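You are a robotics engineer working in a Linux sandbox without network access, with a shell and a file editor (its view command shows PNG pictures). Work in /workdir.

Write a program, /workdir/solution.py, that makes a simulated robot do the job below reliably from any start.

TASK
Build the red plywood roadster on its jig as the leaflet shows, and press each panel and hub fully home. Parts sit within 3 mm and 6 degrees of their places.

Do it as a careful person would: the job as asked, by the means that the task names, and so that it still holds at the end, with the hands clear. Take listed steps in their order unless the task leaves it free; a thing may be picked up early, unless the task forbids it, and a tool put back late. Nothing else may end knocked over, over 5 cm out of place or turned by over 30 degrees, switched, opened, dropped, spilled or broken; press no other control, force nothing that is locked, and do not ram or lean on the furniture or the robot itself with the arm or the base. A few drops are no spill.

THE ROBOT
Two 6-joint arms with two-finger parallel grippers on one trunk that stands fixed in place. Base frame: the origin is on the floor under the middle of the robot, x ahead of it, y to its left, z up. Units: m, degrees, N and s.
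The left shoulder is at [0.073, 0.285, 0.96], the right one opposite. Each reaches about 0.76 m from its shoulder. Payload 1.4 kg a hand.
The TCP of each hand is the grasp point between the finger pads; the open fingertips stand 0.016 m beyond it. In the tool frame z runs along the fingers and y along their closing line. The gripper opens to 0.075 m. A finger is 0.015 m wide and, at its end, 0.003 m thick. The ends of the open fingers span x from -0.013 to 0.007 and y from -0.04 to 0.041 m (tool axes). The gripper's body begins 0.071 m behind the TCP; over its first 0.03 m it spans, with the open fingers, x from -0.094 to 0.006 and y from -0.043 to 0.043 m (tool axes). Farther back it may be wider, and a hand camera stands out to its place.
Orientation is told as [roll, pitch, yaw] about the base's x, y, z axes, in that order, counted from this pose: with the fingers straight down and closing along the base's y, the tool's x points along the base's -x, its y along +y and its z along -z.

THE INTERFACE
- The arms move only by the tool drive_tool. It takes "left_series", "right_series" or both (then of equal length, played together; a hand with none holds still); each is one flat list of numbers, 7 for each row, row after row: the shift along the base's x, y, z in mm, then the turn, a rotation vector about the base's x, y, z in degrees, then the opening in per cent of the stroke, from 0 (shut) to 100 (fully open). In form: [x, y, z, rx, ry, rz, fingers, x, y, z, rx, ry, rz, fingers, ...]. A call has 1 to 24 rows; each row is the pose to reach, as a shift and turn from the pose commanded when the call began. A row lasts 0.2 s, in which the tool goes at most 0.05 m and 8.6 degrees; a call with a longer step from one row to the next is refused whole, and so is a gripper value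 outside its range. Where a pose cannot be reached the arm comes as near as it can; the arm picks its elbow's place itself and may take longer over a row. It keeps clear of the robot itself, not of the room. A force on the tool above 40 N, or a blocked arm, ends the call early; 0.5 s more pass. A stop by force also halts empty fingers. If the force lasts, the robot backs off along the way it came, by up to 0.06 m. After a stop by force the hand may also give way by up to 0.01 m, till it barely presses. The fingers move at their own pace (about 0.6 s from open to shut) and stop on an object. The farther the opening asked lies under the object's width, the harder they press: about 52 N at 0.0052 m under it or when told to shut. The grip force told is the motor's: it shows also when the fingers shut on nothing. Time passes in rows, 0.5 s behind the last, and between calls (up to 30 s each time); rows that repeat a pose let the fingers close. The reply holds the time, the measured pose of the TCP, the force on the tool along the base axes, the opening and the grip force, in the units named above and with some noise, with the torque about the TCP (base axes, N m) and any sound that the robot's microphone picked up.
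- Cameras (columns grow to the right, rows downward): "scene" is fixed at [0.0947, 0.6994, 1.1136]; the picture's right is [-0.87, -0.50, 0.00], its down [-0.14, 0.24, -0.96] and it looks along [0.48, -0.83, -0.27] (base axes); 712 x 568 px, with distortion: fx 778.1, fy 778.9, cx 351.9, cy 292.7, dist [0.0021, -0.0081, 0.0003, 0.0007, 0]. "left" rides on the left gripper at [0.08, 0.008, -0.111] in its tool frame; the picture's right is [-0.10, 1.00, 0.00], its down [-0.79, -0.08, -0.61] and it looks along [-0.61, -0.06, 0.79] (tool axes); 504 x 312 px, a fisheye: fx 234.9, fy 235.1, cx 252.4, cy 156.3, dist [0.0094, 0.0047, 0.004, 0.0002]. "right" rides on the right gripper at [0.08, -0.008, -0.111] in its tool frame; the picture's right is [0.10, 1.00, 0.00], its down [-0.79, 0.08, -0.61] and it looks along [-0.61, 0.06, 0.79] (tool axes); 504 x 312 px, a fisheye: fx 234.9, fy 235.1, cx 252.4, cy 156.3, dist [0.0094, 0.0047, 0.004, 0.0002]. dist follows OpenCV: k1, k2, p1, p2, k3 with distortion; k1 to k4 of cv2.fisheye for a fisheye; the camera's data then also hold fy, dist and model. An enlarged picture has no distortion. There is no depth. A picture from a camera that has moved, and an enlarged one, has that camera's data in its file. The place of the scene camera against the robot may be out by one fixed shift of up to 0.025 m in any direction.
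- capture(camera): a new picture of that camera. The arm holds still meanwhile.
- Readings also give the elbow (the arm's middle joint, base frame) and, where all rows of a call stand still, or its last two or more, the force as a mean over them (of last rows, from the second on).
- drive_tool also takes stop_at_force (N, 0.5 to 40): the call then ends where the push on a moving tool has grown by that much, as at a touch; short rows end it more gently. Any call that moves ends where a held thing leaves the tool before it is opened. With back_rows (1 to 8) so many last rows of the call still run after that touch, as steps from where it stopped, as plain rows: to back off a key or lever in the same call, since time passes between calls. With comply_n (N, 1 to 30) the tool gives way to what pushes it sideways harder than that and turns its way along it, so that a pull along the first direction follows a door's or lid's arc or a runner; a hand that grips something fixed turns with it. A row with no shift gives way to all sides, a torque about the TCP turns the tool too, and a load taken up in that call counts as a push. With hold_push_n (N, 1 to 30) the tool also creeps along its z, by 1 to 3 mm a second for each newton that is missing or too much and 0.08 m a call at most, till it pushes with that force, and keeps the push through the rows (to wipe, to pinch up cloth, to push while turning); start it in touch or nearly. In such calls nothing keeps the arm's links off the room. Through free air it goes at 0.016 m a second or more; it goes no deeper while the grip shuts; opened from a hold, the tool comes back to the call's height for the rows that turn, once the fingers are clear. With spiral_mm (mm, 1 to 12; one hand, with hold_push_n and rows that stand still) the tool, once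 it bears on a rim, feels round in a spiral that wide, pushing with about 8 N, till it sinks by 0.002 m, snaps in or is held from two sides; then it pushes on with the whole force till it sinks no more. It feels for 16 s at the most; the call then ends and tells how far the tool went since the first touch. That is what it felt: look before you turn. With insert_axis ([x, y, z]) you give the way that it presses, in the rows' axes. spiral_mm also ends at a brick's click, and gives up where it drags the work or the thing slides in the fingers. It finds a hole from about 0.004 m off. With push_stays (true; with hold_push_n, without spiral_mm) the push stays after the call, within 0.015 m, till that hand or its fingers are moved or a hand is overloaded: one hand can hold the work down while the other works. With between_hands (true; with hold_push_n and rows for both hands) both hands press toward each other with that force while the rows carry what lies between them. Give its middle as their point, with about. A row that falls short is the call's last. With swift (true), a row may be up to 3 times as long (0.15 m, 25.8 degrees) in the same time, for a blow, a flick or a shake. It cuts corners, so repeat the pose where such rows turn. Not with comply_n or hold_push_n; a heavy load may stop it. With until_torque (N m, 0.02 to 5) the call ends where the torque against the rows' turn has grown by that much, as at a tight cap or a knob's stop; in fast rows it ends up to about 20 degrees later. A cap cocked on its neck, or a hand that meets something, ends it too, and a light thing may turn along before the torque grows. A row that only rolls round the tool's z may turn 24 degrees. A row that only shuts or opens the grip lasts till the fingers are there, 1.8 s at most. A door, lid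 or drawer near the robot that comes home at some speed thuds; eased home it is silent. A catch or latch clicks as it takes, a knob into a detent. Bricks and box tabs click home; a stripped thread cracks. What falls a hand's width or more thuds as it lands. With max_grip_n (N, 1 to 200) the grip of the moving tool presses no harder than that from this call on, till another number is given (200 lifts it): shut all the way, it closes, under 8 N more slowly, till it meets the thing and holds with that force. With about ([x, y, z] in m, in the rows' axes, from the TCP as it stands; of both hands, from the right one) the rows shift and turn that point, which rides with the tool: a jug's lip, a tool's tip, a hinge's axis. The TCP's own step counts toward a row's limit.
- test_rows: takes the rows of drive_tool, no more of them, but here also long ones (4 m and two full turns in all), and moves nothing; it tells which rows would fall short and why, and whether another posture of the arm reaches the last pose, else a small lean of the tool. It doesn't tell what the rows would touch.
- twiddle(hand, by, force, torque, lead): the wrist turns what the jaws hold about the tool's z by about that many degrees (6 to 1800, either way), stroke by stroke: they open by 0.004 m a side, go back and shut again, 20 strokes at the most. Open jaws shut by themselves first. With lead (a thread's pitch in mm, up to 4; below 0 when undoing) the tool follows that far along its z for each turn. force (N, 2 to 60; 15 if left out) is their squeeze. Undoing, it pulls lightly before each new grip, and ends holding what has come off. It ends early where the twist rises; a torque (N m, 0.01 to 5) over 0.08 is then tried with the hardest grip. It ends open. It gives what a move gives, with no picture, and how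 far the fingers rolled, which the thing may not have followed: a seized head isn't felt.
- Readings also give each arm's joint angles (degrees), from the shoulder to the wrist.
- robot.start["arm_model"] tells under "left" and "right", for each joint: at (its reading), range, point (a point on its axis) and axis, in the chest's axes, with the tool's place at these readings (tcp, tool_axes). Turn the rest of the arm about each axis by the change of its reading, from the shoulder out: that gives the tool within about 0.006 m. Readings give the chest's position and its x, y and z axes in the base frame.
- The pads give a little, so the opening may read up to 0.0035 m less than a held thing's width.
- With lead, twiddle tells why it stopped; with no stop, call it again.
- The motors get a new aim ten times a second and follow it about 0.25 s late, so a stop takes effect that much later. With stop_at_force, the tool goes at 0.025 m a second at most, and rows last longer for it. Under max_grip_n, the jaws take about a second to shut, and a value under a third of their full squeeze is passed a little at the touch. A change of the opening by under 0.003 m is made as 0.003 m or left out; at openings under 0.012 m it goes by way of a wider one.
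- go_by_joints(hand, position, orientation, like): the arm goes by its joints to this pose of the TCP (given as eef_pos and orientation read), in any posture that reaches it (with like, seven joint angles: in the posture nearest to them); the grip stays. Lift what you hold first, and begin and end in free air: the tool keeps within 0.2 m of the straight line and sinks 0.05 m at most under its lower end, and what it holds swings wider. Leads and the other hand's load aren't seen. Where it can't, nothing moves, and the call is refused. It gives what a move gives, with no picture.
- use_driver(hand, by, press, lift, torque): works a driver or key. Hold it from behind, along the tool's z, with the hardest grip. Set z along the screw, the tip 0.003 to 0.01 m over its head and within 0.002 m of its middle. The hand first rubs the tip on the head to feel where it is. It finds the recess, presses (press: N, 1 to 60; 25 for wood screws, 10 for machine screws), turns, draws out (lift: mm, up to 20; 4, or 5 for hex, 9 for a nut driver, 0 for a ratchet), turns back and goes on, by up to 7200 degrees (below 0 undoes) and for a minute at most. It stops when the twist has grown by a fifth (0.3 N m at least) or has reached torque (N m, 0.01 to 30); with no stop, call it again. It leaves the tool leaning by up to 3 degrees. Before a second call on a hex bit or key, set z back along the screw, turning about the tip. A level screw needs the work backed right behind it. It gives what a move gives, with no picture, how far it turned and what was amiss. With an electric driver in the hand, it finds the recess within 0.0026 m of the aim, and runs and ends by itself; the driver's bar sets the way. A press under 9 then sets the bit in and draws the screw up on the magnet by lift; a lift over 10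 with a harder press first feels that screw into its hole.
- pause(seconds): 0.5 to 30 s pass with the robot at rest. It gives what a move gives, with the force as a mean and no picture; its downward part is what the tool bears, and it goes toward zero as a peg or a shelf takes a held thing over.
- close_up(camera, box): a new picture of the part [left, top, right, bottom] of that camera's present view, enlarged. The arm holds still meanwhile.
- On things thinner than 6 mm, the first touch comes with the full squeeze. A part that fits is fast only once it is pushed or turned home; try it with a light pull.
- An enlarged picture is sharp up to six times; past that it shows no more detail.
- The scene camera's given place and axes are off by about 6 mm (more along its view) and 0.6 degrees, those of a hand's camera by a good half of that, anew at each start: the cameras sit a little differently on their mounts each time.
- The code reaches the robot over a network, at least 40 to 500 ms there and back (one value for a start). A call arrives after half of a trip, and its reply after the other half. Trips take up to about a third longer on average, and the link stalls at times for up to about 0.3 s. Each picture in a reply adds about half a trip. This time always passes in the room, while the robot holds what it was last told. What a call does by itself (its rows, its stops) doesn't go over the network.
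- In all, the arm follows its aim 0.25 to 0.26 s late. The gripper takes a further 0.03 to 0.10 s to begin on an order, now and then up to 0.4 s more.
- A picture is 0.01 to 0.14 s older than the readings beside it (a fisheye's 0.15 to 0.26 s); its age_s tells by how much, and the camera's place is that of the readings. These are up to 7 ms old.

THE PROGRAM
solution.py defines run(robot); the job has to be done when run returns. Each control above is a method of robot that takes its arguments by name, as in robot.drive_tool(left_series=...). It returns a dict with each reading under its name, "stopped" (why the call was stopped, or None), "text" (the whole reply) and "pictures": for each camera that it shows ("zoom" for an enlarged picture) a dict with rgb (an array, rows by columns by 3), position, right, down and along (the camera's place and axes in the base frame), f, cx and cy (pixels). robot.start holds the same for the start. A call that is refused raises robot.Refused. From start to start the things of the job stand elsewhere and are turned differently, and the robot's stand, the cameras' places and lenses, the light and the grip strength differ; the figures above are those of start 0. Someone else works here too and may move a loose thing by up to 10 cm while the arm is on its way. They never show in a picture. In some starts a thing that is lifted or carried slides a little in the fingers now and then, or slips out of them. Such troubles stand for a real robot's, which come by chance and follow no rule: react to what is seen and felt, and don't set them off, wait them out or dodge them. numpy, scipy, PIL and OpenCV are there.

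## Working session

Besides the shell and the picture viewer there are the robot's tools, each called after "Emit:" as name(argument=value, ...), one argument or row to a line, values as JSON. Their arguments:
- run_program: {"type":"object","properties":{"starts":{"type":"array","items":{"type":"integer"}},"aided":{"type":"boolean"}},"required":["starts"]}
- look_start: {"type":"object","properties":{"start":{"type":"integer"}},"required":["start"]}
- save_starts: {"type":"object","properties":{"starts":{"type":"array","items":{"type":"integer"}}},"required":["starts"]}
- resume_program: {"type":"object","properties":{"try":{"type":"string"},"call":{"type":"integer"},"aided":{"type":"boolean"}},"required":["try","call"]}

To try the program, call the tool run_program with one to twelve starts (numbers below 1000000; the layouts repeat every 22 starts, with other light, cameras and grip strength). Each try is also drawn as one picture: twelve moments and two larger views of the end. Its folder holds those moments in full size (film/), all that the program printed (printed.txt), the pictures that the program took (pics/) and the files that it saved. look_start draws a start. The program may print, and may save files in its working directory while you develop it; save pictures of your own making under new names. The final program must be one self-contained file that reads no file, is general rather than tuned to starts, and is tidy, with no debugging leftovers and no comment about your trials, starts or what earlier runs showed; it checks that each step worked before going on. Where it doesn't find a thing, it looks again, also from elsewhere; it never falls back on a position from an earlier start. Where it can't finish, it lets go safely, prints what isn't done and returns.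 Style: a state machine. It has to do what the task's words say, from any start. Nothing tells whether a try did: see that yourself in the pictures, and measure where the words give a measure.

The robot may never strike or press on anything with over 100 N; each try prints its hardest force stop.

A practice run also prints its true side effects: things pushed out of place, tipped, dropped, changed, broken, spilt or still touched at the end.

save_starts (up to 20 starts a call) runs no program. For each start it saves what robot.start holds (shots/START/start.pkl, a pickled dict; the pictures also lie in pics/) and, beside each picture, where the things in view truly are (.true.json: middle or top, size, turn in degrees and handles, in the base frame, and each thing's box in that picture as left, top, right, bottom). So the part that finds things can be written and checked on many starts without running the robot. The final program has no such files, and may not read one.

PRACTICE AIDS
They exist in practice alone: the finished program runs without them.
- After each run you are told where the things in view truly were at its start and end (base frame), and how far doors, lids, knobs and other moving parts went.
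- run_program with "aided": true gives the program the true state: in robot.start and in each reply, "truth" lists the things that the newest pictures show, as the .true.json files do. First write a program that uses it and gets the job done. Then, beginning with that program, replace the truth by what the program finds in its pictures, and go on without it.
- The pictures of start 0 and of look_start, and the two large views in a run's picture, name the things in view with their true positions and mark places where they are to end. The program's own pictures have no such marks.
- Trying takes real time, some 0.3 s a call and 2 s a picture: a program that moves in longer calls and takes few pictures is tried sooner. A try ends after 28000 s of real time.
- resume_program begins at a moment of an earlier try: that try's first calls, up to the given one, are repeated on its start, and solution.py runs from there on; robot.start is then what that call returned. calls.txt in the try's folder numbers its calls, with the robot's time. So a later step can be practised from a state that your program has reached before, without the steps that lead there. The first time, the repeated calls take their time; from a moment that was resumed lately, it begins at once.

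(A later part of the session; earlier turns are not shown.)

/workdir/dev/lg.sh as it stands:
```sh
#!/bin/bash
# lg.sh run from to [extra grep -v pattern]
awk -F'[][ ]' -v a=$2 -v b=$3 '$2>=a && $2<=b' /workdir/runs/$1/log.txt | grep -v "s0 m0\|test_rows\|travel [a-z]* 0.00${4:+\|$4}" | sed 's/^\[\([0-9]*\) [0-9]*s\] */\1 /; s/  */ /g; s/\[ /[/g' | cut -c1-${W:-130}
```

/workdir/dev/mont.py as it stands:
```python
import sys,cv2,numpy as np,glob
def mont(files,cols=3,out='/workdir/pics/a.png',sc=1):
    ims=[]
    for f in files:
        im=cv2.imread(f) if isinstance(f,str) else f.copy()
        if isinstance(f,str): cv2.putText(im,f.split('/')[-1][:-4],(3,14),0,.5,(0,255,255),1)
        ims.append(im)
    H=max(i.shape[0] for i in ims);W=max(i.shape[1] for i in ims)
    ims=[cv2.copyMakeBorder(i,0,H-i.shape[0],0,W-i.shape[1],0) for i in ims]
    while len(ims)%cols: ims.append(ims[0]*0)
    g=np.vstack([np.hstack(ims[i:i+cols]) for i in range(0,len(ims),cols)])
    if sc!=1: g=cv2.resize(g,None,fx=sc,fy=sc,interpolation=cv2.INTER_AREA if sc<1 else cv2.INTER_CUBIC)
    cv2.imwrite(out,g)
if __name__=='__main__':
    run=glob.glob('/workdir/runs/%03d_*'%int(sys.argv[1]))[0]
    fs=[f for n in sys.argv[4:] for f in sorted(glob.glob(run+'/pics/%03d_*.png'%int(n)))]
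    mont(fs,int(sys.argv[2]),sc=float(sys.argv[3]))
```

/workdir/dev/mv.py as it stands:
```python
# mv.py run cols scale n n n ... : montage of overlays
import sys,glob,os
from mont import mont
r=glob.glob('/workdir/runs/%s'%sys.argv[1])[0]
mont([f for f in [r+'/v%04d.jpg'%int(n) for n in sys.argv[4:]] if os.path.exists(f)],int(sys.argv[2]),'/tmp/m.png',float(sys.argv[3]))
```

Emit:
run_program(
  starts=[149,153,154,155,156,157,158,159,160,161,162,163],
)

```text
start 149: the program ran to its end; ended at 1846 s after 1342 calls; force stops 0; side effects: none; picture: runs/050_start149/film.png
truly, at the start (base frame, m): black road wheel middle [0.382, -0.181, 0.775], turned -81.0 degrees; black road wheel middle [0.395, -0.27, 0.775], turned -81.0 degrees; black road wheel middle [0.423, -0.175, 0.775], turned -81.0 degrees; black road wheel middle [0.437, -0.264, 0.775], turned -81.0 degrees; red body side middle [0.534, 0.301, 0.767], turned -159.0 degrees; red body side middle [0.573, 0.316, 0.767], turned -159.0 degrees; black radiator middle [0.34, 0.416, 0.775], turned -99.0 degrees; red tailboard middle [0.325, 0.317, 0.775], turned -99.0 degrees; pale cross wall middle [0.378, 0.41, 0.775], turned -99.0 degrees; pale cross wall middle [0.362, 0.311, 0.775], turned -99.0 degrees; big windscreen middle [0.414, 0.354, 0.791], turned -99.0 degrees; striped engine cover middle [0.558, -0.13, 0.757], turned -58.0 degrees; red rear deck middle [0.528, -0.312, 0.757], turned -76.0 degrees; pale hub middle [0.333, -0.143, 0.76], turned 99.0 degrees; pale hub middle [0.342, -0.203, 0.76], turned 99.0 degrees; pale hub middle [0.351, -0.262, 0.76], turned 99.0 degrees
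truly, at the end (base frame, m): black road wheel middle [0.528, 0.096, 0.773], turned 0.0 degrees; black road wheel middle [0.528, 0.002, 0.773], turned 0.0 degrees; black road wheel middle [0.388, 0.096, 0.773], turned 0.0 degrees; black road wheel middle [0.388, 0.002, 0.773], turned 0.0 degrees; red body side middle [0.465, 0.082, 0.786], turned -90.0 degrees; red body side middle [0.465, 0.016, 0.786], turned -90.0 degrees; black radiator middle [0.355, 0.049, 0.789], turned -90.0 degrees; red tailboard middle [0.561, 0.049, 0.789], turned -90.0 degrees; pale cross wall middle [0.504, 0.049, 0.789], turned -90.0 degrees; pale cross wall middle [0.422, 0.049, 0.789], turned -90.0 degrees; big windscreen middle [0.449, 0.049, 0.805], turned -90.0 degrees; striped engine cover middle [0.388, 0.049, 0.813], turned -90.0 degrees; red rear deck middle [0.534, 0.049, 0.813], turned -90.0 degrees; pale hub middle [0.528, 0.103, 0.774], turned 180.0 degrees; pale hub middle [0.528, -0.005, 0.774], turned 179.0 degrees; pale hub middle [0.388, 0.103, 0.774], turned 1.0 degrees
Setback in pick: the left arm stopped: stopped in row 5 (left hand): the held thing left the tool; the command
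Setback in insert: the front right wheel is out of sight
The roadster is built.
calls 1342 real 2358 sim 1846.2

start 153: the program ran to its end; ended at 2020 s after 1372 calls; force stops 0; side effects: none; picture: runs/050_start153/film.png
truly, at the start (base frame, m): black road wheel middle [0.418, -0.245, 0.775], turned -93.0 degrees; black road wheel middle [0.414, -0.335, 0.775], turned -93.0 degrees; black road wheel middle [0.46, -0.247, 0.775], turned -93.0 degrees; black road wheel middle [0.456, -0.337, 0.775], turned -93.0 degrees; red body side middle [0.623, 0.27, 0.767], turned -174.0 degrees; red body side middle [0.665, 0.275, 0.767], turned -174.0 degrees; black radiator middle [0.4, 0.305, 0.775], turned -103.0 degrees; red tailboard middle [0.378, 0.208, 0.775], turned -103.0 degrees; pale cross wall middle [0.437, 0.297, 0.775], turned -103.0 degrees; pale cross wall middle [0.415, 0.2, 0.775], turned -103.0 degrees; big windscreen middle [0.47, 0.239, 0.791], turned -103.0 degrees; striped engine cover middle [0.547, -0.215, 0.757], turned -75.0 degrees; red rear deck middle [0.556, -0.346, 0.757], turned -110.0 degrees; pale hub middle [0.378, -0.198, 0.76], turned 87.0 degrees; pale hub middle [0.375, -0.258, 0.76], turned 87.0 degrees; pale hub middle [0.373, -0.318, 0.76], turned 87.0 degrees
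truly, at the end (base frame, m): black road wheel middle [0.578, 0.047, 0.773], turned 0.0 degrees; black road wheel middle [0.578, -0.048, 0.773], turned -180.0 degrees; black road wheel middle [0.437, 0.047, 0.773], turned -180.0 degrees; black road wheel middle [0.437, -0.048, 0.773], turned 0.0 degrees; red body side middle [0.514, 0.032, 0.786], turned -90.0 degrees; red body side middle [0.514, -0.034, 0.786], turned -90.0 degrees; black radiator middle [0.404, -0.001, 0.789], turned -90.0 degrees; red tailboard middle [0.61, -0.001, 0.789], turned -90.0 degrees; pale cross wall middle [0.553, -0.001, 0.789], turned -90.0 degrees; pale cross wall middle [0.471, -0.001, 0.789], turned -90.0 degrees; big windscreen middle [0.499, -0.001, 0.805], turned -90.0 degrees; striped engine cover middle [0.438, -0.001, 0.813], turned -90.0 degrees; red rear deck middle [0.583, -0.001, 0.813], turned -90.0 degrees; pale hub middle [0.437, -0.055, 0.774], turned 180.0 degrees; pale hub middle [0.577, -0.055, 0.774], turned -101.0 degrees
The roadster is built.
calls 1372 real 2460 sim 2020.0

start 154: the program ran to its end; ended at 1622 s after 1267 calls; force stops 0; side effects: none; picture: runs/050_start154/film.png
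truly, at the start (base frame, m): black road wheel middle [0.416, -0.23, 0.775], turned -89.0 degrees; black road wheel middle [0.417, -0.32, 0.775], turned -89.0 degrees; black road wheel middle [0.458, -0.229, 0.775], turned -89.0 degrees; black road wheel middle [0.459, -0.319, 0.775], turned -89.0 degrees; red body side middle [0.579, 0.184, 0.767], turned -164.0 degrees; red body side middle [0.619, 0.196, 0.767], turned -164.0 degrees; black radiator middle [0.416, 0.25, 0.775], turned -98.0 degrees; red tailboard middle [0.403, 0.151, 0.775], turned -98.0 degrees; pale cross wall middle [0.454, 0.244, 0.775], turned -98.0 degrees; pale cross wall middle [0.44, 0.145, 0.775], turned -98.0 degrees; big windscreen middle [0.491, 0.189, 0.791], turned -98.0 degrees; striped engine cover middle [0.678, -0.229, 0.757], turned -111.0 degrees; red rear deck middle [0.543, -0.265, 0.757], turned -67.0 degrees; pale hub middle [0.374, -0.186, 0.76], turned 91.0 degrees; pale hub middle [0.374, -0.246, 0.76], turned 91.0 degrees; pale hub middle [0.375, -0.306, 0.76], turned 91.0 degrees
truly, at the end (base frame, m): black road wheel middle [0.578, -0.004, 0.773], turned 180.0 degrees; black road wheel middle [0.578, -0.098, 0.773], turned 180.0 degrees; black road wheel middle [0.437, -0.098, 0.773], turned 180.0 degrees; black road wheel middle [0.437, -0.003, 0.773], turned 180.0 degrees; red body side middle [0.514, -0.018, 0.786], turned -90.0 degrees; red body side middle [0.514, -0.084, 0.786], turned -90.0 degrees; black radiator middle [0.404, -0.05, 0.789], turned -90.0 degrees; red tailboard middle [0.61, -0.051, 0.789], turned -90.0 degrees; pale cross wall middle [0.471, -0.051, 0.789], turned -90.0 degrees; pale cross wall middle [0.553, -0.051, 0.789],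 turned -90.0 degrees; big windscreen middle [0.499, -0.051, 0.805], turned -90.0 degrees; striped engine cover middle [0.438, -0.05, 0.813], turned -90.0 degrees; red rear deck middle [0.583, -0.051, 0.813], turned -90.0 degrees; pale hub middle [0.578, 0.003, 0.774], turned 179.0 degrees; pale hub middle [0.438, 0.004, 0.774], turned 0.0 degrees; pale hub middle [0.577, -0.105, 0.774], turned 180.0 degrees
The roadster is built.
calls 1267 real 2093 sim 1621.7

start 155: the program ran to its end; ended at 1922 s after 1432 calls; force stops 0; side effects: none; picture: runs/050_start155/film.png
truly, at the start (base frame, m): black road wheel middle [0.427, -0.11, 0.775], turned -83.0 degrees; black road wheel middle [0.438, -0.2, 0.775], turned -83.0 degrees; black road wheel middle [0.469, -0.105, 0.775], turned -83.0 degrees; black road wheel middle [0.48, -0.194, 0.775], turned -83.0 degrees; red body side middle [0.618, 0.289, 0.767], turned -168.0 degrees; red body side middle [0.659, 0.298, 0.767], turned -168.0 degrees; black radiator middle [0.394, 0.355, 0.775], turned -83.0 degrees; red tailboard middle [0.405, 0.256, 0.775], turned -83.0 degrees; pale cross wall middle [0.432, 0.359, 0.775], turned -83.0 degrees; pale cross wall middle [0.443, 0.26, 0.775], turned -83.0 degrees; big windscreen middle [0.482, 0.315, 0.791], turned -83.0 degrees; striped engine cover middle [0.667, -0.096, 0.757], turned -106.0 degrees; red rear deck middle [0.704, -0.195, 0.757], turned -108.0 degrees; pale hub middle [0.38, -0.071, 0.76], turned 97.0 degrees; pale hub middle [0.387, -0.13, 0.76], turned 97.0 degrees; pale hub middle [0.395, -0.19, 0.76], turned 97.0 degrees
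truly, at the end (base frame, m): black road wheel middle [0.579, 0.145, 0.773], turned -1.0 degrees; black road wheel middle [0.438, 0.149, 0.773], turned -1.0 degrees; black road wheel middle [0.576, 0.051, 0.774], turned -1.0 degrees; black road wheel middle [0.436, 0.054, 0.773], turned -1.0 degrees; red body side middle [0.515, 0.132, 0.786], turned -91.0 degrees; red body side middle [0.513, 0.066, 0.786], turned -91.0 degrees; black radiator middle [0.405, 0.102, 0.789], turned -91.0 degrees; red tailboard middle [0.61, 0.097, 0.789], turned -91.0 degrees; pale cross wall middle [0.471, 0.101, 0.789], turned -91.0 degrees; pale cross wall middle [0.553, 0.099, 0.789], turned -91.0 degrees; big windscreen middle [0.499, 0.1, 0.805], turned -91.0 degrees; striped engine cover middle [0.438, 0.101, 0.813], turned -91.0 degrees; red rear deck middle [0.583, 0.098, 0.813], turned -91.0 degrees; pale hub middle [0.439, 0.155, 0.774], turned 0.0 degrees; pale hub middle [0.579, 0.152, 0.774], turned 178.0 degrees; pale hub middle [0.436, 0.047, 0.774], turned 11.0 degrees
Setback in let_go: the rear right hub is not in its place
The roadster is built.
calls 1432 real 2476 sim 1922.3

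start 156: the program ran to its end; ended at 2004 s after 1359 calls; force stops 0; side effects: none; picture: runs/050_start156/film.png
truly, at the start (base frame, m): black road wheel middle [0.484, -0.094, 0.775], turned -96.0 degrees; black road wheel middle [0.474, -0.184, 0.775], turned -96.0 degrees; black road wheel middle [0.525, -0.099, 0.775], turned -96.0 degrees; black road wheel middle [0.516, -0.188, 0.775], turned -96.0 degrees; red body side middle [0.649, 0.36, 0.767], turned -174.0 degrees; red body side middle [0.691, 0.364, 0.767], turned -174.0 degrees; black radiator middle [0.44, 0.461, 0.775], turned -89.0 degrees; red tailboard middle [0.443, 0.361, 0.775], turned -89.0 degrees; pale cross wall middle [0.478, 0.462, 0.775], turned -89.0 degrees; pale cross wall middle [0.48, 0.362, 0.775], turned -89.0 degrees; big windscreen middle [0.524, 0.413, 0.791], turned -89.0 degrees; striped engine cover middle [0.671, -0.082, 0.757], turned -127.0 degrees; red rear deck middle [0.74, -0.218, 0.757], turned -113.0 degrees; pale hub middle [0.447, -0.045, 0.76], turned 84.0 degrees; pale hub middle [0.44, -0.105, 0.76], turned 84.0 degrees; pale hub middle [0.434, -0.165, 0.76], turned 84.0 degrees
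truly, at the end (base frame, m): black road wheel middle [0.629, 0.146, 0.773], turned -1.0 degrees; black road wheel middle [0.628, 0.051, 0.773], turned -1.0 degrees; black road wheel middle [0.488, 0.053, 0.773], turned 179.0 degrees; black road wheel middle [0.489, 0.147, 0.773], turned 179.0 degrees; red body side middle [0.566, 0.132, 0.786], turned -91.0 degrees; red body side middle [0.565, 0.066, 0.786], turned -91.0 degrees; black radiator middle [0.456, 0.101, 0.789], turned -91.0 degrees; red tailboard middle [0.662, 0.098, 0.789], turned -91.0 degrees; pale cross wall middle [0.605, 0.099, 0.789], turned -91.0 degrees; pale cross wall middle [0.523, 0.1, 0.789], turned -90.0 degrees; big windscreen middle [0.55, 0.099, 0.805], turned -91.0 degrees; striped engine cover middle [0.489, 0.1, 0.813], turned -91.0 degrees; red rear deck middle [0.635, 0.098, 0.813], turned -91.0 degrees; pale hub middle [0.489, 0.154, 0.774], turned -1.0 degrees; pale hub middle [0.488, 0.046, 0.774], turned 179.0 degrees; pale hub middle [0.628, 0.045, 0.774], turned 180.0 degrees
The roadster is built.
calls 1359 real 2508 sim 2003.5

start 157: the program ran to its end; ended at 1548 s after 1230 calls; force stops 0; side effects: none; picture: runs/050_start157/film.png
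truly, at the start (base frame, m): black road wheel middle [0.39, -0.28, 0.775], turned -100.0 degrees; black road wheel middle [0.375, -0.368, 0.775], turned -100.0 degrees; black road wheel middle [0.432, -0.286, 0.775], turned -100.0 degrees; black road wheel middle [0.417, -0.375, 0.775], turned -100.0 degrees; red body side middle [0.539, 0.185, 0.767], turned -154.0 degrees; red body side middle [0.577, 0.204, 0.767], turned -154.0 degrees; black radiator middle [0.352, 0.206, 0.775], turned -100.0 degrees; red tailboard middle [0.335, 0.108, 0.775], turned -100.0 degrees; pale cross wall middle [0.39, 0.2, 0.775], turned -100.0 degrees; pale cross wall middle [0.372, 0.101, 0.775], turned -100.0 degrees; big windscreen middle [0.425, 0.143, 0.791], turned -100.0 degrees; striped engine cover middle [0.523, -0.329, 0.757], turned -109.0 degrees; red rear deck middle [0.607, -0.444, 0.757], turned -116.0 degrees; pale hub middle [0.356, -0.228, 0.76], turned 80.0 degrees; pale hub middle [0.346, -0.287, 0.76], turned 80.0 degrees; pale hub middle [0.336, -0.347, 0.76], turned 80.0 degrees
truly, at the end (base frame, m): black road wheel middle [0.527, -0.053, 0.773], turned 180.0 degrees; black road wheel middle [0.387, -0.147, 0.773], turned 1.0 degrees; black road wheel middle [0.387, -0.052, 0.773], turned 180.0 degrees; black road wheel middle [0.527, -0.147, 0.773], turned 0.0 degrees; red body side middle [0.464, -0.067, 0.786], turned -90.0 degrees; red body side middle [0.464, -0.133, 0.786], turned -90.0 degrees; black radiator middle [0.354, -0.099, 0.789], turned -90.0 degrees; red tailboard middle [0.56, -0.101, 0.789], turned -90.0 degrees; pale cross wall middle [0.421, -0.1, 0.789], turned -90.0 degrees; pale cross wall middle [0.503, -0.1, 0.789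], turned -90.0 degrees; big windscreen middle [0.449, -0.1, 0.805], turned -90.0 degrees; striped engine cover middle [0.388, -0.1, 0.813], turned -91.0 degrees; red rear deck middle [0.533, -0.1, 0.813], turned -90.0 degrees; pale hub middle [0.387, -0.153, 0.774], turned -3.0 degrees; pale hub middle [0.388, -0.045, 0.774], turned 0.0 degrees; pale hub middle [0.528, -0.046, 0.774], turned 179.0 degrees
The roadster is built.
calls 1230 real 2044 sim 1547.5

start 158: the program ran to its end; ended at 1949 s after 1284 calls; force stops 0; side effects: none; picture: runs/050_start158/film.png
truly, at the start (base frame, m): black road wheel middle [0.433, -0.163, 0.775], turned -90.0 degrees; black road wheel middle [0.433, -0.253, 0.775], turned -90.0 degrees; black road wheel middle [0.475, -0.163, 0.775], turned -90.0 degrees; black road wheel middle [0.475, -0.253, 0.775], turned -90.0 degrees; red body side middle [0.532, 0.376, 0.767], turned -175.0 degrees; red body side middle [0.574, 0.379, 0.767], turned -175.0 degrees; black radiator middle [0.385, 0.433, 0.775], turned -96.0 degrees; red tailboard middle [0.374, 0.333, 0.775], turned -96.0 degrees; pale cross wall middle [0.423, 0.429, 0.775], turned -96.0 degrees; pale cross wall middle [0.412, 0.329, 0.775], turned -96.0 degrees; big windscreen middle [0.462, 0.374, 0.791], turned -96.0 degrees; striped engine cover middle [0.658, -0.114, 0.757], turned -74.0 degrees; red rear deck middle [0.602, -0.249, 0.757], turned -54.0 degrees; pale hub middle [0.391, -0.119, 0.76], turned 90.0 degrees; pale hub middle [0.391, -0.179, 0.76], turned 90.0 degrees; pale hub middle [0.391, -0.239, 0.76], turned 90.0 degrees
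truly, at the end (base frame, m): black road wheel middle [0.578, 0.146, 0.773], turned 0.0 degrees; black road wheel middle [0.578, 0.052, 0.773], turned 180.0 degrees; black road wheel middle [0.438, 0.146, 0.773], turned 0.0 degrees; black road wheel middle [0.438, 0.052, 0.773], turned 180.0 degrees; red body side middle [0.515, 0.132, 0.786], turned -90.0 degrees; red body side middle [0.515, 0.066, 0.786], turned -90.0 degrees; black radiator middle [0.405, 0.099, 0.789], turned -90.0 degrees; red tailboard middle [0.611, 0.099, 0.789], turned -90.0 degrees; pale cross wall middle [0.554, 0.099, 0.789], turned -90.0 degrees; pale cross wall middle [0.472, 0.099, 0.789], turned -90.0 degrees; big windscreen middle [0.5, 0.099, 0.805], turned -90.0 degrees; striped engine cover middle [0.439, 0.099, 0.813], turned -90.0 degrees; red rear deck middle [0.584, 0.099, 0.813], turned -90.0 degrees; pale hub middle [0.578, 0.045, 0.774], turned 180.0 degrees; pale hub middle [0.578, 0.153, 0.774], turned -1.0 degrees; pale hub middle [0.438, 0.045, 0.774], turned 180.0 degrees
The roadster is built.
calls 1284 real 2365 sim 1948.8

start 159: the program ran to its end; ended at 2171 s after 1400 calls; force stops 0; side effects: none; picture: runs/050_start159/film.png
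truly, at the start (base frame, m): black road wheel middle [0.428, -0.239, 0.775], turned -95.0 degrees; black road wheel middle [0.419, -0.329, 0.775], turned -95.0 degrees; black road wheel middle [0.47, -0.243, 0.775], turned -95.0 degrees; black road wheel middle [0.461, -0.333, 0.775], turned -95.0 degrees; red body side middle [0.569, 0.106, 0.767], turned -167.0 degrees; red body side middle [0.61, 0.115, 0.767], turned -167.0 degrees; black radiator middle [0.373, 0.203, 0.775], turned -89.0 degrees; red tailboard middle [0.375, 0.103, 0.775], turned -89.0 degrees; pale cross wall middle [0.411, 0.204, 0.775], turned -89.0 degrees; pale cross wall middle [0.413, 0.104, 0.775], turned -89.0 degrees; big windscreen middle [0.457, 0.155, 0.791], turned -89.0 degrees; striped engine cover middle [0.569, -0.245, 0.757], turned -83.0 degrees; red rear deck middle [0.585, -0.448, 0.757], turned -89.0 degrees; pale hub middle [0.39, -0.191, 0.76], turned 85.0 degrees; pale hub middle [0.385, -0.25, 0.76], turned 85.0 degrees; pale hub middle [0.379, -0.31, 0.76], turned 85.0 degrees
truly, at the end (base frame, m): black road wheel middle [0.577, -0.148, 0.773], turned 180.0 degrees; black road wheel middle [0.578, -0.054, 0.773], turned 180.0 degrees; black road wheel middle [0.437, -0.148, 0.773], turned 180.0 degrees; black road wheel middle [0.437, -0.053, 0.773], turned 180.0 degrees; red body side middle [0.514, -0.068, 0.786], turned -90.0 degrees; red body side middle [0.514, -0.134, 0.786], turned -90.0 degrees; black radiator middle [0.404, -0.1, 0.789], turned -90.0 degrees; red tailboard middle [0.61, -0.101, 0.789], turned -90.0 degrees; pale cross wall middle [0.471, -0.101, 0.789], turned -90.0 degrees; pale cross wall middle [0.553, -0.101, 0.789], turned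 -90.0 degrees; big windscreen middle [0.499, -0.101, 0.805], turned -90.0 degrees; striped engine cover middle [0.438, -0.101, 0.813], turned -90.0 degrees; red rear deck middle [0.583, -0.101, 0.813], turned -90.0 degrees; pale hub middle [0.437, -0.155, 0.774], turned 0.0 degrees; pale hub middle [0.437, -0.047, 0.774], turned 179.0 degrees; pale hub middle [0.577, -0.155, 0.774], turned -180.0 degrees
Setback in insert: the rear left hub is out of sight
Setback in insert: the rear left hub is out of sight
Setback in insert: the rear left hub is out of sight
Setback in insert: the rear left hub is out of sight
The roadster is built.
calls 1400 real 2532 sim 2170.9

start 160: the program ran to its end; ended at 2331 s after 1687 calls; force stops 0; side effects: none; picture: runs/050_start160/film.png
truly, at the start (base frame, m): black road wheel middle [0.461, -0.199, 0.775], turned -87.0 degrees; black road wheel middle [0.465, -0.289, 0.775], turned -87.0 degrees; black road wheel middle [0.503, -0.197, 0.775], turned -87.0 degrees; black road wheel middle [0.507, -0.287, 0.775], turned -87.0 degrees; red body side middle [0.642, 0.22, 0.767], turned 169.0 degrees; red body side middle [0.683, 0.212, 0.767], turned 169.0 degrees; black radiator middle [0.462, 0.301, 0.775], turned -98.0 degrees; red tailboard middle [0.448, 0.202, 0.775], turned -98.0 degrees; pale cross wall middle [0.499, 0.296, 0.775], turned -98.0 degrees; pale cross wall middle [0.486, 0.197, 0.775], turned -98.0 degrees; big windscreen middle [0.537, 0.241, 0.791], turned -98.0 degrees; striped engine cover middle [0.615, -0.179, 0.757], turned -109.0 degrees; red rear deck middle [0.744, -0.3, 0.757], turned -125.0 degrees; pale hub middle [0.417, -0.156, 0.76], turned 93.0 degrees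; pale hub middle [0.42, -0.216, 0.76], turned 93.0 degrees; pale hub middle [0.422, -0.276, 0.76], turned 93.0 degrees
truly, at the end (base frame, m): black road wheel middle [0.629, 0.046, 0.773], turned 0.0 degrees; black road wheel middle [0.629, -0.049, 0.773], turned 180.0 degrees; black road wheel middle [0.488, -0.047, 0.773], turned 180.0 degrees; black road wheel middle [0.489, 0.047, 0.773], turned 180.0 degrees; red body side middle [0.566, 0.032, 0.786], turned -90.0 degrees; red body side middle [0.565, -0.034, 0.786], turned -90.0 degrees; black radiator middle [0.456, 0.0, 0.789], turned -90.0 degrees; red tailboard middle [0.662, -0.002, 0.789], turned -90.0 degrees; pale cross wall middle [0.605, -0.001, 0.789], turned -90.0 degrees; pale cross wall middle [0.523, 0.0, 0.789], turned -90.0 degrees; big windscreen middle [0.55, -0.001, 0.805], turned -90.0 degrees; striped engine cover middle [0.489, 0.0, 0.813], turned -90.0 degrees; red rear deck middle [0.635, -0.001, 0.813], turned -91.0 degrees; pale hub middle [0.488, -0.054, 0.774], turned -1.0 degrees; pale hub middle [0.489, 0.054, 0.774], turned 0.0 degrees; pale hub middle [0.629, 0.053, 0.774], turned -1.0 degrees
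Setback in pick: the fingers missed the hub
The roadster is built.
calls 1687 real 2769 sim 2331.3

start 161: the program ran to its end; ended at 2072 s after 1462 calls; force stops 0; side effects: none; picture: runs/050_start161/film.png
truly, at the start (base frame, m): black road wheel middle [0.459, -0.204, 0.775], turned -90.0 degrees; black road wheel middle [0.458, -0.294, 0.775], turned -90.0 degrees; black road wheel middle [0.501, -0.204, 0.775], turned -90.0 degrees; black road wheel middle [0.5, -0.294, 0.775], turned -90.0 degrees; red body side middle [0.667, 0.244, 0.767], turned -177.0 degrees; red body side middle [0.709, 0.246, 0.767], turned -177.0 degrees; black radiator middle [0.434, 0.265, 0.775], turned -84.0 degrees; red tailboard middle [0.445, 0.166, 0.775], turned -84.0 degrees; pale cross wall middle [0.472, 0.27, 0.775], turned -84.0 degrees; pale cross wall middle [0.482, 0.17, 0.775], turned -84.0 degrees; big windscreen middle [0.522, 0.225, 0.791], turned -84.0 degrees; striped engine cover middle [0.601, -0.169, 0.757], turned -66.0 degrees; red rear deck middle [0.647, -0.345, 0.757], turned -68.0 degrees; pale hub middle [0.417, -0.159, 0.76], turned 90.0 degrees; pale hub middle [0.417, -0.219, 0.76], turned 90.0 degrees; pale hub middle [0.416, -0.279, 0.76], turned 90.0 degrees
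truly, at the end (base frame, m): black road wheel middle [0.628, -0.048, 0.773], turned -180.0 degrees; black road wheel middle [0.627, 0.046, 0.773], turned 0.0 degrees; black road wheel middle [0.487, -0.048, 0.773], turned -180.0 degrees; black road wheel middle [0.488, 0.046, 0.773], turned -180.0 degrees; red body side middle [0.564, -0.034, 0.786], turned -90.0 degrees; red body side middle [0.564, 0.032, 0.786], turned -90.0 degrees; black radiator middle [0.455, -0.001, 0.789], turned -90.0 degrees; red tailboard middle [0.661, -0.001, 0.789], turned -90.0 degrees; pale cross wall middle [0.522, -0.001, 0.789], turned -90.0 degrees; pale cross wall middle [0.604, -0.001, 0.789], turned -90.0 degrees; big windscreen middle [0.549, -0.001, 0.805], turned -90.0 degrees; striped engine cover middle [0.488, -0.001, 0.813], turned -90.0 degrees; red rear deck middle [0.634, -0.001, 0.813], turned -90.0 degrees; pale hub middle [0.488, -0.055, 0.774], turned 0.0 degrees; pale hub middle [0.488, 0.053, 0.774], turned 0.0 degrees; pale hub middle [0.628, 0.053, 0.774], turned -1.0 degrees
Setback in pick: the fingers missed the windscreen
Setback in pick: the fingers missed the windscreen
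The roadster is built.
calls 1462 real 2454 sim 2072.2

start 162: the program ran to its end; ended at 2044 s after 1365 calls; force stops 0; side effects: none; picture: runs/050_start162/film.png
truly, at the start (base frame, m): black road wheel middle [0.426, -0.24, 0.775], turned -97.0 degrees; black road wheel middle [0.415, -0.33, 0.775], turned -97.0 degrees; black road wheel middle [0.468, -0.246, 0.775], turned -97.0 degrees; black road wheel middle [0.456, -0.335, 0.775], turned -97.0 degrees; red body side middle [0.553, 0.095, 0.767], turned -177.0 degrees; red body side middle [0.595, 0.097, 0.767], turned -177.0 degrees; black radiator middle [0.382, 0.244, 0.775], turned -79.0 degrees; red tailboard middle [0.402, 0.146, 0.775], turned -79.0 degrees; pale cross wall middle [0.42, 0.252, 0.775], turned -79.0 degrees; pale cross wall middle [0.439, 0.154, 0.775], turned -79.0 degrees; big windscreen middle [0.473, 0.212, 0.791], turned -79.0 degrees; striped engine cover middle [0.624, -0.276, 0.757], turned -69.0 degrees; red rear deck middle [0.69, -0.395, 0.757], turned -95.0 degrees; pale hub middle [0.39, -0.191, 0.76], turned 83.0 degrees; pale hub middle [0.382, -0.25, 0.76], turned 83.0 degrees; pale hub middle [0.375, -0.31, 0.76], turned 83.0 degrees
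truly, at the end (base frame, m): black road wheel middle [0.577, -0.148, 0.773], turned 180.0 degrees; black road wheel middle [0.578, -0.054, 0.773], turned 0.0 degrees; black road wheel middle [0.437, -0.147, 0.773], turned 180.0 degrees; black road wheel middle [0.437, -0.053, 0.773], turned 180.0 degrees; red body side middle [0.514, -0.068, 0.786], turned -90.0 degrees; red body side middle [0.514, -0.134, 0.786], turned -90.0 degrees; black radiator middle [0.404, -0.1, 0.789], turned -90.0 degrees; red tailboard middle [0.61, -0.101, 0.789], turned -90.0 degrees; pale cross wall middle [0.471, -0.1, 0.789], turned -90.0 degrees; pale cross wall middle [0.553, -0.101, 0.789], turned -90.0 degrees; big windscreen middle [0.499, -0.101, 0.805], turned -90.0 degrees; striped engine cover middle [0.438, -0.1, 0.813], turned -90.0 degrees; red rear deck middle [0.583, -0.101, 0.813], turned -90.0 degrees; pale hub middle [0.438, -0.046, 0.774], turned 179.0 degrees; pale hub middle [0.577, -0.155, 0.774], turned 180.0 degrees; pale hub middle [0.578, -0.047, 0.774], turned 177.0 degrees
The roadster is built.
calls 1365 real 2372 sim 2043.5

start 163: the program ran to its end; ended at 2118 s after 1504 calls; force stops 0; side effects: none; picture: runs/050_start163/film.png
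truly, at the start (base frame, m): black road wheel middle [0.422, -0.095, 0.775], turned -81.0 degrees; black road wheel middle [0.437, -0.183, 0.775], turned -81.0 degrees; black road wheel middle [0.464, -0.088, 0.775], turned -81.0 degrees; black road wheel middle [0.478, -0.177, 0.775], turned -81.0 degrees; red body side middle [0.633, 0.382, 0.767], turned -176.0 degrees; red body side middle [0.675, 0.385, 0.767], turned -176.0 degrees; black radiator middle [0.399, 0.344, 0.775], turned -80.0 degrees; red tailboard middle [0.416, 0.245, 0.775], turned -80.0 degrees; pale cross wall middle [0.436, 0.35, 0.775], turned -80.0 degrees; pale cross wall middle [0.453, 0.252, 0.775], turned -80.0 degrees; big windscreen middle [0.489, 0.309, 0.791], turned -80.0 degrees; striped engine cover middle [0.618, -0.005, 0.757], turned -115.0 degrees; red rear deck middle [0.588, -0.256, 0.757], turned -101.0 degrees; pale hub middle [0.374, -0.057, 0.76], turned 99.0 degrees; pale hub middle [0.383, -0.116, 0.76], turned 99.0 degrees; pale hub middle [0.393, -0.176, 0.76], turned 99.0 degrees
truly, at the end (base frame, m): black road wheel middle [0.58, 0.146, 0.773], turned -1.0 degrees; black road wheel middle [0.578, 0.051, 0.773], turned 179.0 degrees; black road wheel middle [0.44, 0.147, 0.773], turned -1.0 degrees; black road wheel middle [0.438, 0.053, 0.773], turned 179.0 degrees; red body side middle [0.515, 0.066, 0.786], turned -91.0 degrees; red body side middle [0.516, 0.132, 0.786], turned -91.0 degrees; black radiator middle [0.406, 0.101, 0.789], turned -91.0 degrees; red tailboard middle [0.612, 0.098, 0.789], turned -91.0 degrees; pale cross wall middle [0.473, 0.1, 0.789], turned -91.0 degrees; pale cross wall middle [0.555, 0.099, 0.789], turned -91.0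 degrees; big windscreen middle [0.5, 0.1, 0.805], turned -91.0 degrees; striped engine cover middle [0.439, 0.1, 0.813], turned -91.0 degrees; red rear deck middle [0.585, 0.098, 0.813], turned -91.0 degrees; pale hub middle [0.578, 0.044, 0.774], turned -178.0 degrees; pale hub middle [0.579, 0.152, 0.774], turned 179.0 degrees; pale hub middle [0.439, 0.154, 0.774], turned 179.0 degrees
The roadster is built.
calls 1504 real 2603 sim 2118.4
```

```bash
cd /workdir; cp solution.py dev/solution_050_dev.py; cp -r src src_c15a
ls runs/050_start153 | grep -v "^v\|^ck" ; ls runs/050_start153/film | tail -4; dev/sum.sh runs/050_start153 runs/050_start155 runs/050_start159 runs/050_start160 runs/050_start161 | grep -E "##|hub|!!|windscreen" | cut -c1-170
```

```text
calls.txt
data.pkl
film
film.png
log.txt
pics
printed.txt
solution.py
08_1082s.png
09_1341s.png
10_1665s.png
11_2020s.png
## runs/050_start153
  651 windscreen 3.60 ll 14* =>[-0. -0. -0.1 -0. 0. -0.1]
  957 rear left hub 24.50 rll~ 14* =>[-0. 0.1 -0. 0. -0. -0. ]
 1050 rear right hub 12.40 rr spun-0+0
 1071 rear right hub 12.60 rr spun0+0
 1091 rear right hub 10.50 rr^.. 26* =>[ 0. -0. -0.1 -0. 0. -0. ]
 1179 front left hub 15.40 rr spun-0+0
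 1203 front left hub 9.20 rr. 20* =>[ 0. -0. -0. -0. -0. 0.]
 1267 front right hub 33.10 lrr~ 14* =>[-0. -0. -0.1 -0. 0. 0. ]
## runs/050_start155
  635 windscreen 2.90 ll. 20* =>[-0. 0. -0.1 0. 0. -0. ]
  955 rear left hub 13.90 ll spun0+0
  976 rear left hub 12.10 ll~ 14* =>[ 0. 0. -0.1 0. -0. 0. ]
 1050 rear right hub 20.50 rr spun0-1
 1070 rear right hub 19.10 rr....
      !! 1132 TROUBLE Setback in let_go: the rear right hub is not in its place
 1245 front left hub 21.00 ll.. 26* =>[ 0. 0. -0.1 0. -0. 0. ]
 1316 front right hub 25.20 lrr^.. 26* =>[-0.1 -0. 0. 0. -0. -0. ]
## runs/050_start159
  587 windscreen 6.30 ll~. 20* =>[-0. -0. -0. -0. 0.1 0. ]
  896 rear left hub 14.60 rr spun-0+0
  919 rear left hub 13.60 rr spun-0-0
  939 rear left hub 11.40 rr^
      !! 982 TROUBLE Setback in insert: the rear left hub is out of sight
      !! 1012 TROUBLE Setback in insert: the rear left hub is out of sight
      !! 1032 TROUBLE Setback in insert: the rear left hub is out of sight
      !! 1058 TROUBLE Setback in insert: the rear left hub is out of sight
 1141 rear right hub 9.50 rr spun0+0
 1160 rear right hub 7.40 rr~.. 26* =>[ 0. -0.1 -0. -0.1 0. -0.1]
 1235 front left hub 9.30 rr spun-0+1
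 1256 front left hub 8.00 rr.. 26* =>[ 0. -0. -0. 0. 0. -0.]
 1328 front right hub 7.20 rr^.. 26* =>[-0. 0. -0.1 -0.1 0. -0.1]
## runs/050_start160
  793 windscreen 4.00 ll 14* =>[-0. -0. -0. 0. 0.1 0. ]
 1149 rear left hub 19.60 ll spun0-0
 1174 rear left hub 24.80 rll. 20* =>[ 0. 0.2 -0. 0.1 -0. 0. ]
 1277 rear right hub 12.70 rr spun0-0
 1298 rear right hub 10.70 rr
      !! 1319 TROUBLE Setback in pick: the fingers missed the hub
 1351 rear right hub 49.80 rlrr^.. 26* =>[-0. 0. -0. 0. 0. 0.]
 1474 front left hub 17.80 rr spun-0-0
 1495 front left hub 14.70 rr~. 20* =>[ 0.1 0. -0.1 0. 0. 0. ]
 1593 front right hub 11.40 rr^^~ 14* =>[-0. 0. -0. 0. -0. 0.]
## runs/050_start161
  665 windscreen 4.20 ll
      !! 682 TROUBLE Setback in pick: the fingers missed the windscreen
  698 windscreen 11.00 ll
      !! 714 TROUBLE Setback in pick: the fingers missed the windscreen
  745 windscreen 17.70 ll~ =>[ 0. 0. -0.1 -0.1 -0. 0. ]
 1096 rear left hub 25.20 rll^. 20* =>[ 0. 0.2 -0. 0.1 0. -0. ]
 1199 rear right hub 11.80 rr spun0+0
 1217 rear right hub 10.00 rr.. 26* =>[ 0. -0. -0.1 -0. -0. -0. ]
 1291 front left hub 18.30 rr spun-0+0
 1315 front left hub 16.20 rr. 20* =>[-0. -0. -0. -0. 0. -0.]
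 1378 front right hub 9.60 rr~.. 26* =>[-0. -0.1 -0.1 -0. 0. -0. ]
```

```bash
cd /workdir; W=150 dev/lg.sh 050_start159 939 1141 "see wheel rack\|see chassis S\|servo\|spin " | grep -vE "see chassis [FZ] q0.[5-9]" | head -90
```

```text
939 see hub S q0.91 s59 m0 [0.1 -0.1 0. -0. -0. -0. ]
939 see hub Z q0.74 s41 m2 [-0.1 -0.1 -0.7 0.1 -0.3 0.1]
939 spun [0. 0. 0. 40. -0. 0.] [0.08 -0.14 0.09 0.05 -0.27 -0.02]
939 STATE choose rear left hub t=1441
939 == rear left hub 11.40 ['right', 'right']
939 STATE pick rear left hub t=1441
946 see hub F q0.92 s21 m0 [0. -0. -0. 0. 0. 0.]
946 see hub S q0.91 s60 m0 [0. -0. -0. -0. 0.1 0. ]
946 see hub Z q0.93 s61 m0 [-0. 0. -0. 0. 0.1 -0. ]
950 see hub S q0.88 s48 m1 [0. -0. -0. 0. 0. 0.]
950 see hub Z q0.81 s60 m0 [-0. 0. 0. -0. 0.1 -0. ]
952 == width 24.10 26 [0.41 -0.15 0.52 0.19 -0.12 -0.5 ]
954 STATE carry rear left hub t=1474
956 see hub S q0.92 s64 m1 [-0.2 -0.2 -0.5 -3.6 0.4 0.2]
956 see hub Z q0.99 s71 m1 [-0.4 0.1 -0.1 0.2 0.1 -0.1]
956 held off plan by [-0.02 -0.9 1.23 -0.27 -3.41 0.11]
956 ['right', 'right'] 4.50
956 STATE offer rear left hub t=1474
963 see hub F q0.80 s29 m0 [-0.1 -0.1 0. 0.1 0.2 0.2]
963 see hub S q0.96 s107 m1 [0.2 0.2 -0.4 -0.2 -0. -0.5]
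963 see hub Z q0.93 s74 m1 [-0. 0. 0. 0. 0. 0.2]
966 see hub Z q0.80 s84 m1 [-0.1 -0. 0.1 -0.1 -0.2 0.1]
971 see hub Z q0.72 s72 m0 [-0.1 -0.1 0.2 -0. -0. 0. ]
974 see hub Z q0.82 s76 m1 [-0. -0. 0. 0.3 -0.1 0. ]
974 STATE insert rear left hub t=1500
977 see hub Z q0.46 s32 m0 [-0. 0. 0. -0.2 -0. -0.1]
977 gate 8.50 [1. 7.5 0.5 -0.3 -0.4 -0.6] [0.64 1.47 -0.69]
980 chamfer -1.00 [3.1 -1.2 -0.4 -0.7 0.1 -1.4] [-1.4 -0.3 0.1]
982 see hub Z q0.97 s9 m0 BAD [0. -0.1 -0. 0. 0. 0. ]
982 TROUBLE Setback in insert: the rear left hub is out of sight
982 STATE recover rear left hub t=1510
985 see hub Z q0.82 s89 m0 [-0.1 -0.1 0.1 0.1 -0.1 0.2]
986 STATE carry rear left hub t=1520
988 see hub S q0.94 s104 m1 [0.2 0.3 -1.4 -0.3 -0. -0.7]
988 see hub Z q0.91 s89 m2 [-0.5 -0.2 0.7 0.3 -0.1 0.4]
988 held off plan by [-0.18 -0.02 -0.04 0.05 -0.37 0.07]
988 ['right', 'right'] 12.29
988 STATE offer rear left hub t=1520
993 see hub F q0.82 s35 m0 [0. -0.1 0. 0. 0. 0.1]
993 see hub S q0.97 s107 m1 [0.2 0.2 -0.5 -0.2 -0.1 -0.4]
993 see hub Z q0.92 s74 m1 [-0. 0.1 0. 0.2 0.1 0.2]
996 see hub Z q0.82 s95 m1 [-0.1 -0.1 0.2 0. -0.1 0.2]
1003 see hub Z q0.71 s72 m0 [-0. -0. 0.1 -0.1 -0.1 0. ]
1008 see hub Z q0.76 s77 m0 [-0.1 -0. 0.1 0.1 -0.1 0.1]
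1009 STATE insert rear left hub t=1550
1012 see hub Z q0.16 s19 m0 BAD [0. 0. -0. 0. -0. 0.]
1012 TROUBLE Setback in insert: the rear left hub is out of sight
1012 STATE recover rear left hub t=1552
1015 see hub Z q0.83 s94 m0 [-0. 0. 0. 0. -0.1 0. ]
1016 STATE carry rear left hub t=1561
1018 see hub S q0.96 s108 m0 [-0.1 0.2 -0.6 -0.3 -0.1 -0.5]
1018 see hub Z q0.86 s79 m1 [-0.1 -0.1 0.2 0.2 -0. 0.3]
1018 held off plan by [-0. 0.04 0.12 -0.01 -0.25 0.06]
1018 ['right', 'right'] 19.38
1018 STATE offer rear left hub t=1561
1023 see hub F q0.85 s36 m0 [0.1 -0. -0.1 0.2 0.1 0.1]
1023 see hub S q0.96 s106 m1 [0.1 0.1 -0.3 -0.3 -0.1 -0.4]
1023 see hub Z q0.94 s79 m1 [0. 0.1 0. 0.1 0.1 0.2]
1026 see hub Z q0.93 s94 m1 [-0.1 -0.2 0.2 0.2 -0.2 0.3]
1029 see hub Z q0.72 s75 m1 [-0.1 -0. 0.2 -0.1 0. 0.1]
1029 STATE insert rear left hub t=1576
1032 see hub Z q0.24 s14 m0 BAD [-0. 0. -0. -0.1 0. -0.1]
1032 TROUBLE Setback in insert: the rear left hub is out of sight
1032 STATE recover rear left hub t=1579
1035 see hub Z q0.78 s86 m0 [-0. -0. 0. -0.2 0.1 -0. ]
1036 STATE carry rear left hub t=1588
1038 see hub S q0.94 s97 m1 [-0. 0.6 -1.1 -0.3 -0. -0.5]
1038 see hub Z q0.96 s95 m1 [-0.5 -0.5 0.7 0.3 -0.1 0.3]
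1038 held off plan by [-0.16 -0.06 -0.15 -0.07 -0.14 0.01]
1038 ['right', 'right'] 26.46
1038 STATE offer rear left hub t=1588
1043 see hub F q0.87 s38 m0 [0.1 0. -0.1 0.1 0. -0. ]
1043 see hub S q0.96 s108 m1 [0.1 0.1 -0.4 -0.3 -0.1 -0.4]
1043 see hub Z q0.93 s79 m1 [-0. 0.1 0. 0.1 0.1 0.2]
1046 see hub Z q0.90 s95 m1 [-0.2 -0.1 0.2 0.2 -0.1 0.2]
1052 see hub Z q0.67 s62 m1 [-0. -0. 0.1 -0.2 0.1 0.1]
1055 see hub Z q0.84 s74 m0 [-0.1 -0. 0.1 0.2 -0. -0. ]
1055 STATE insert rear left hub t=1611
1058 see hub Z q0.21 s20 m0 BAD [-0. 0. 0.1 0.1 -0. 0.2]
1058 TROUBLE Setback in insert: the rear left hub is out of sight
1058 STATE recover rear left hub t=1615
1061 see hub Z q0.76 s78 m0 [-0. -0. 0.1 -0.3 -0. 0. ]
1062 STATE carry rear left hub t=1624
1064 see hub S q0.94 s95 m1 [0.3 0.3 -1.2 -0.3 0. -0.6]
1064 see hub Z q0.96 s98 m2 [-0.6 -0.2 0.8 0.3 -0.1 0.4]
1064 held off plan by [-0.02 0.02 0.02 -0.06 -0.1 0.04]
1064 ['right', 'left', 'left'] 29.44
1064 STATE hand_over rear left hub t=1624
1070 see hub Z q0.86 s104 m0 [-0.1 0. 0.2 0.1 -0.1 0. ]
1079 see hub Z q0.95 s47 m4 [-0.8 -0.5 -1.6 -0.7 0.1 0. ]
```

```bash
cd /workdir/dev; python3 mv.py 050_start159 4 0.8 974 977 982 1012
```

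```text
(no output)
```

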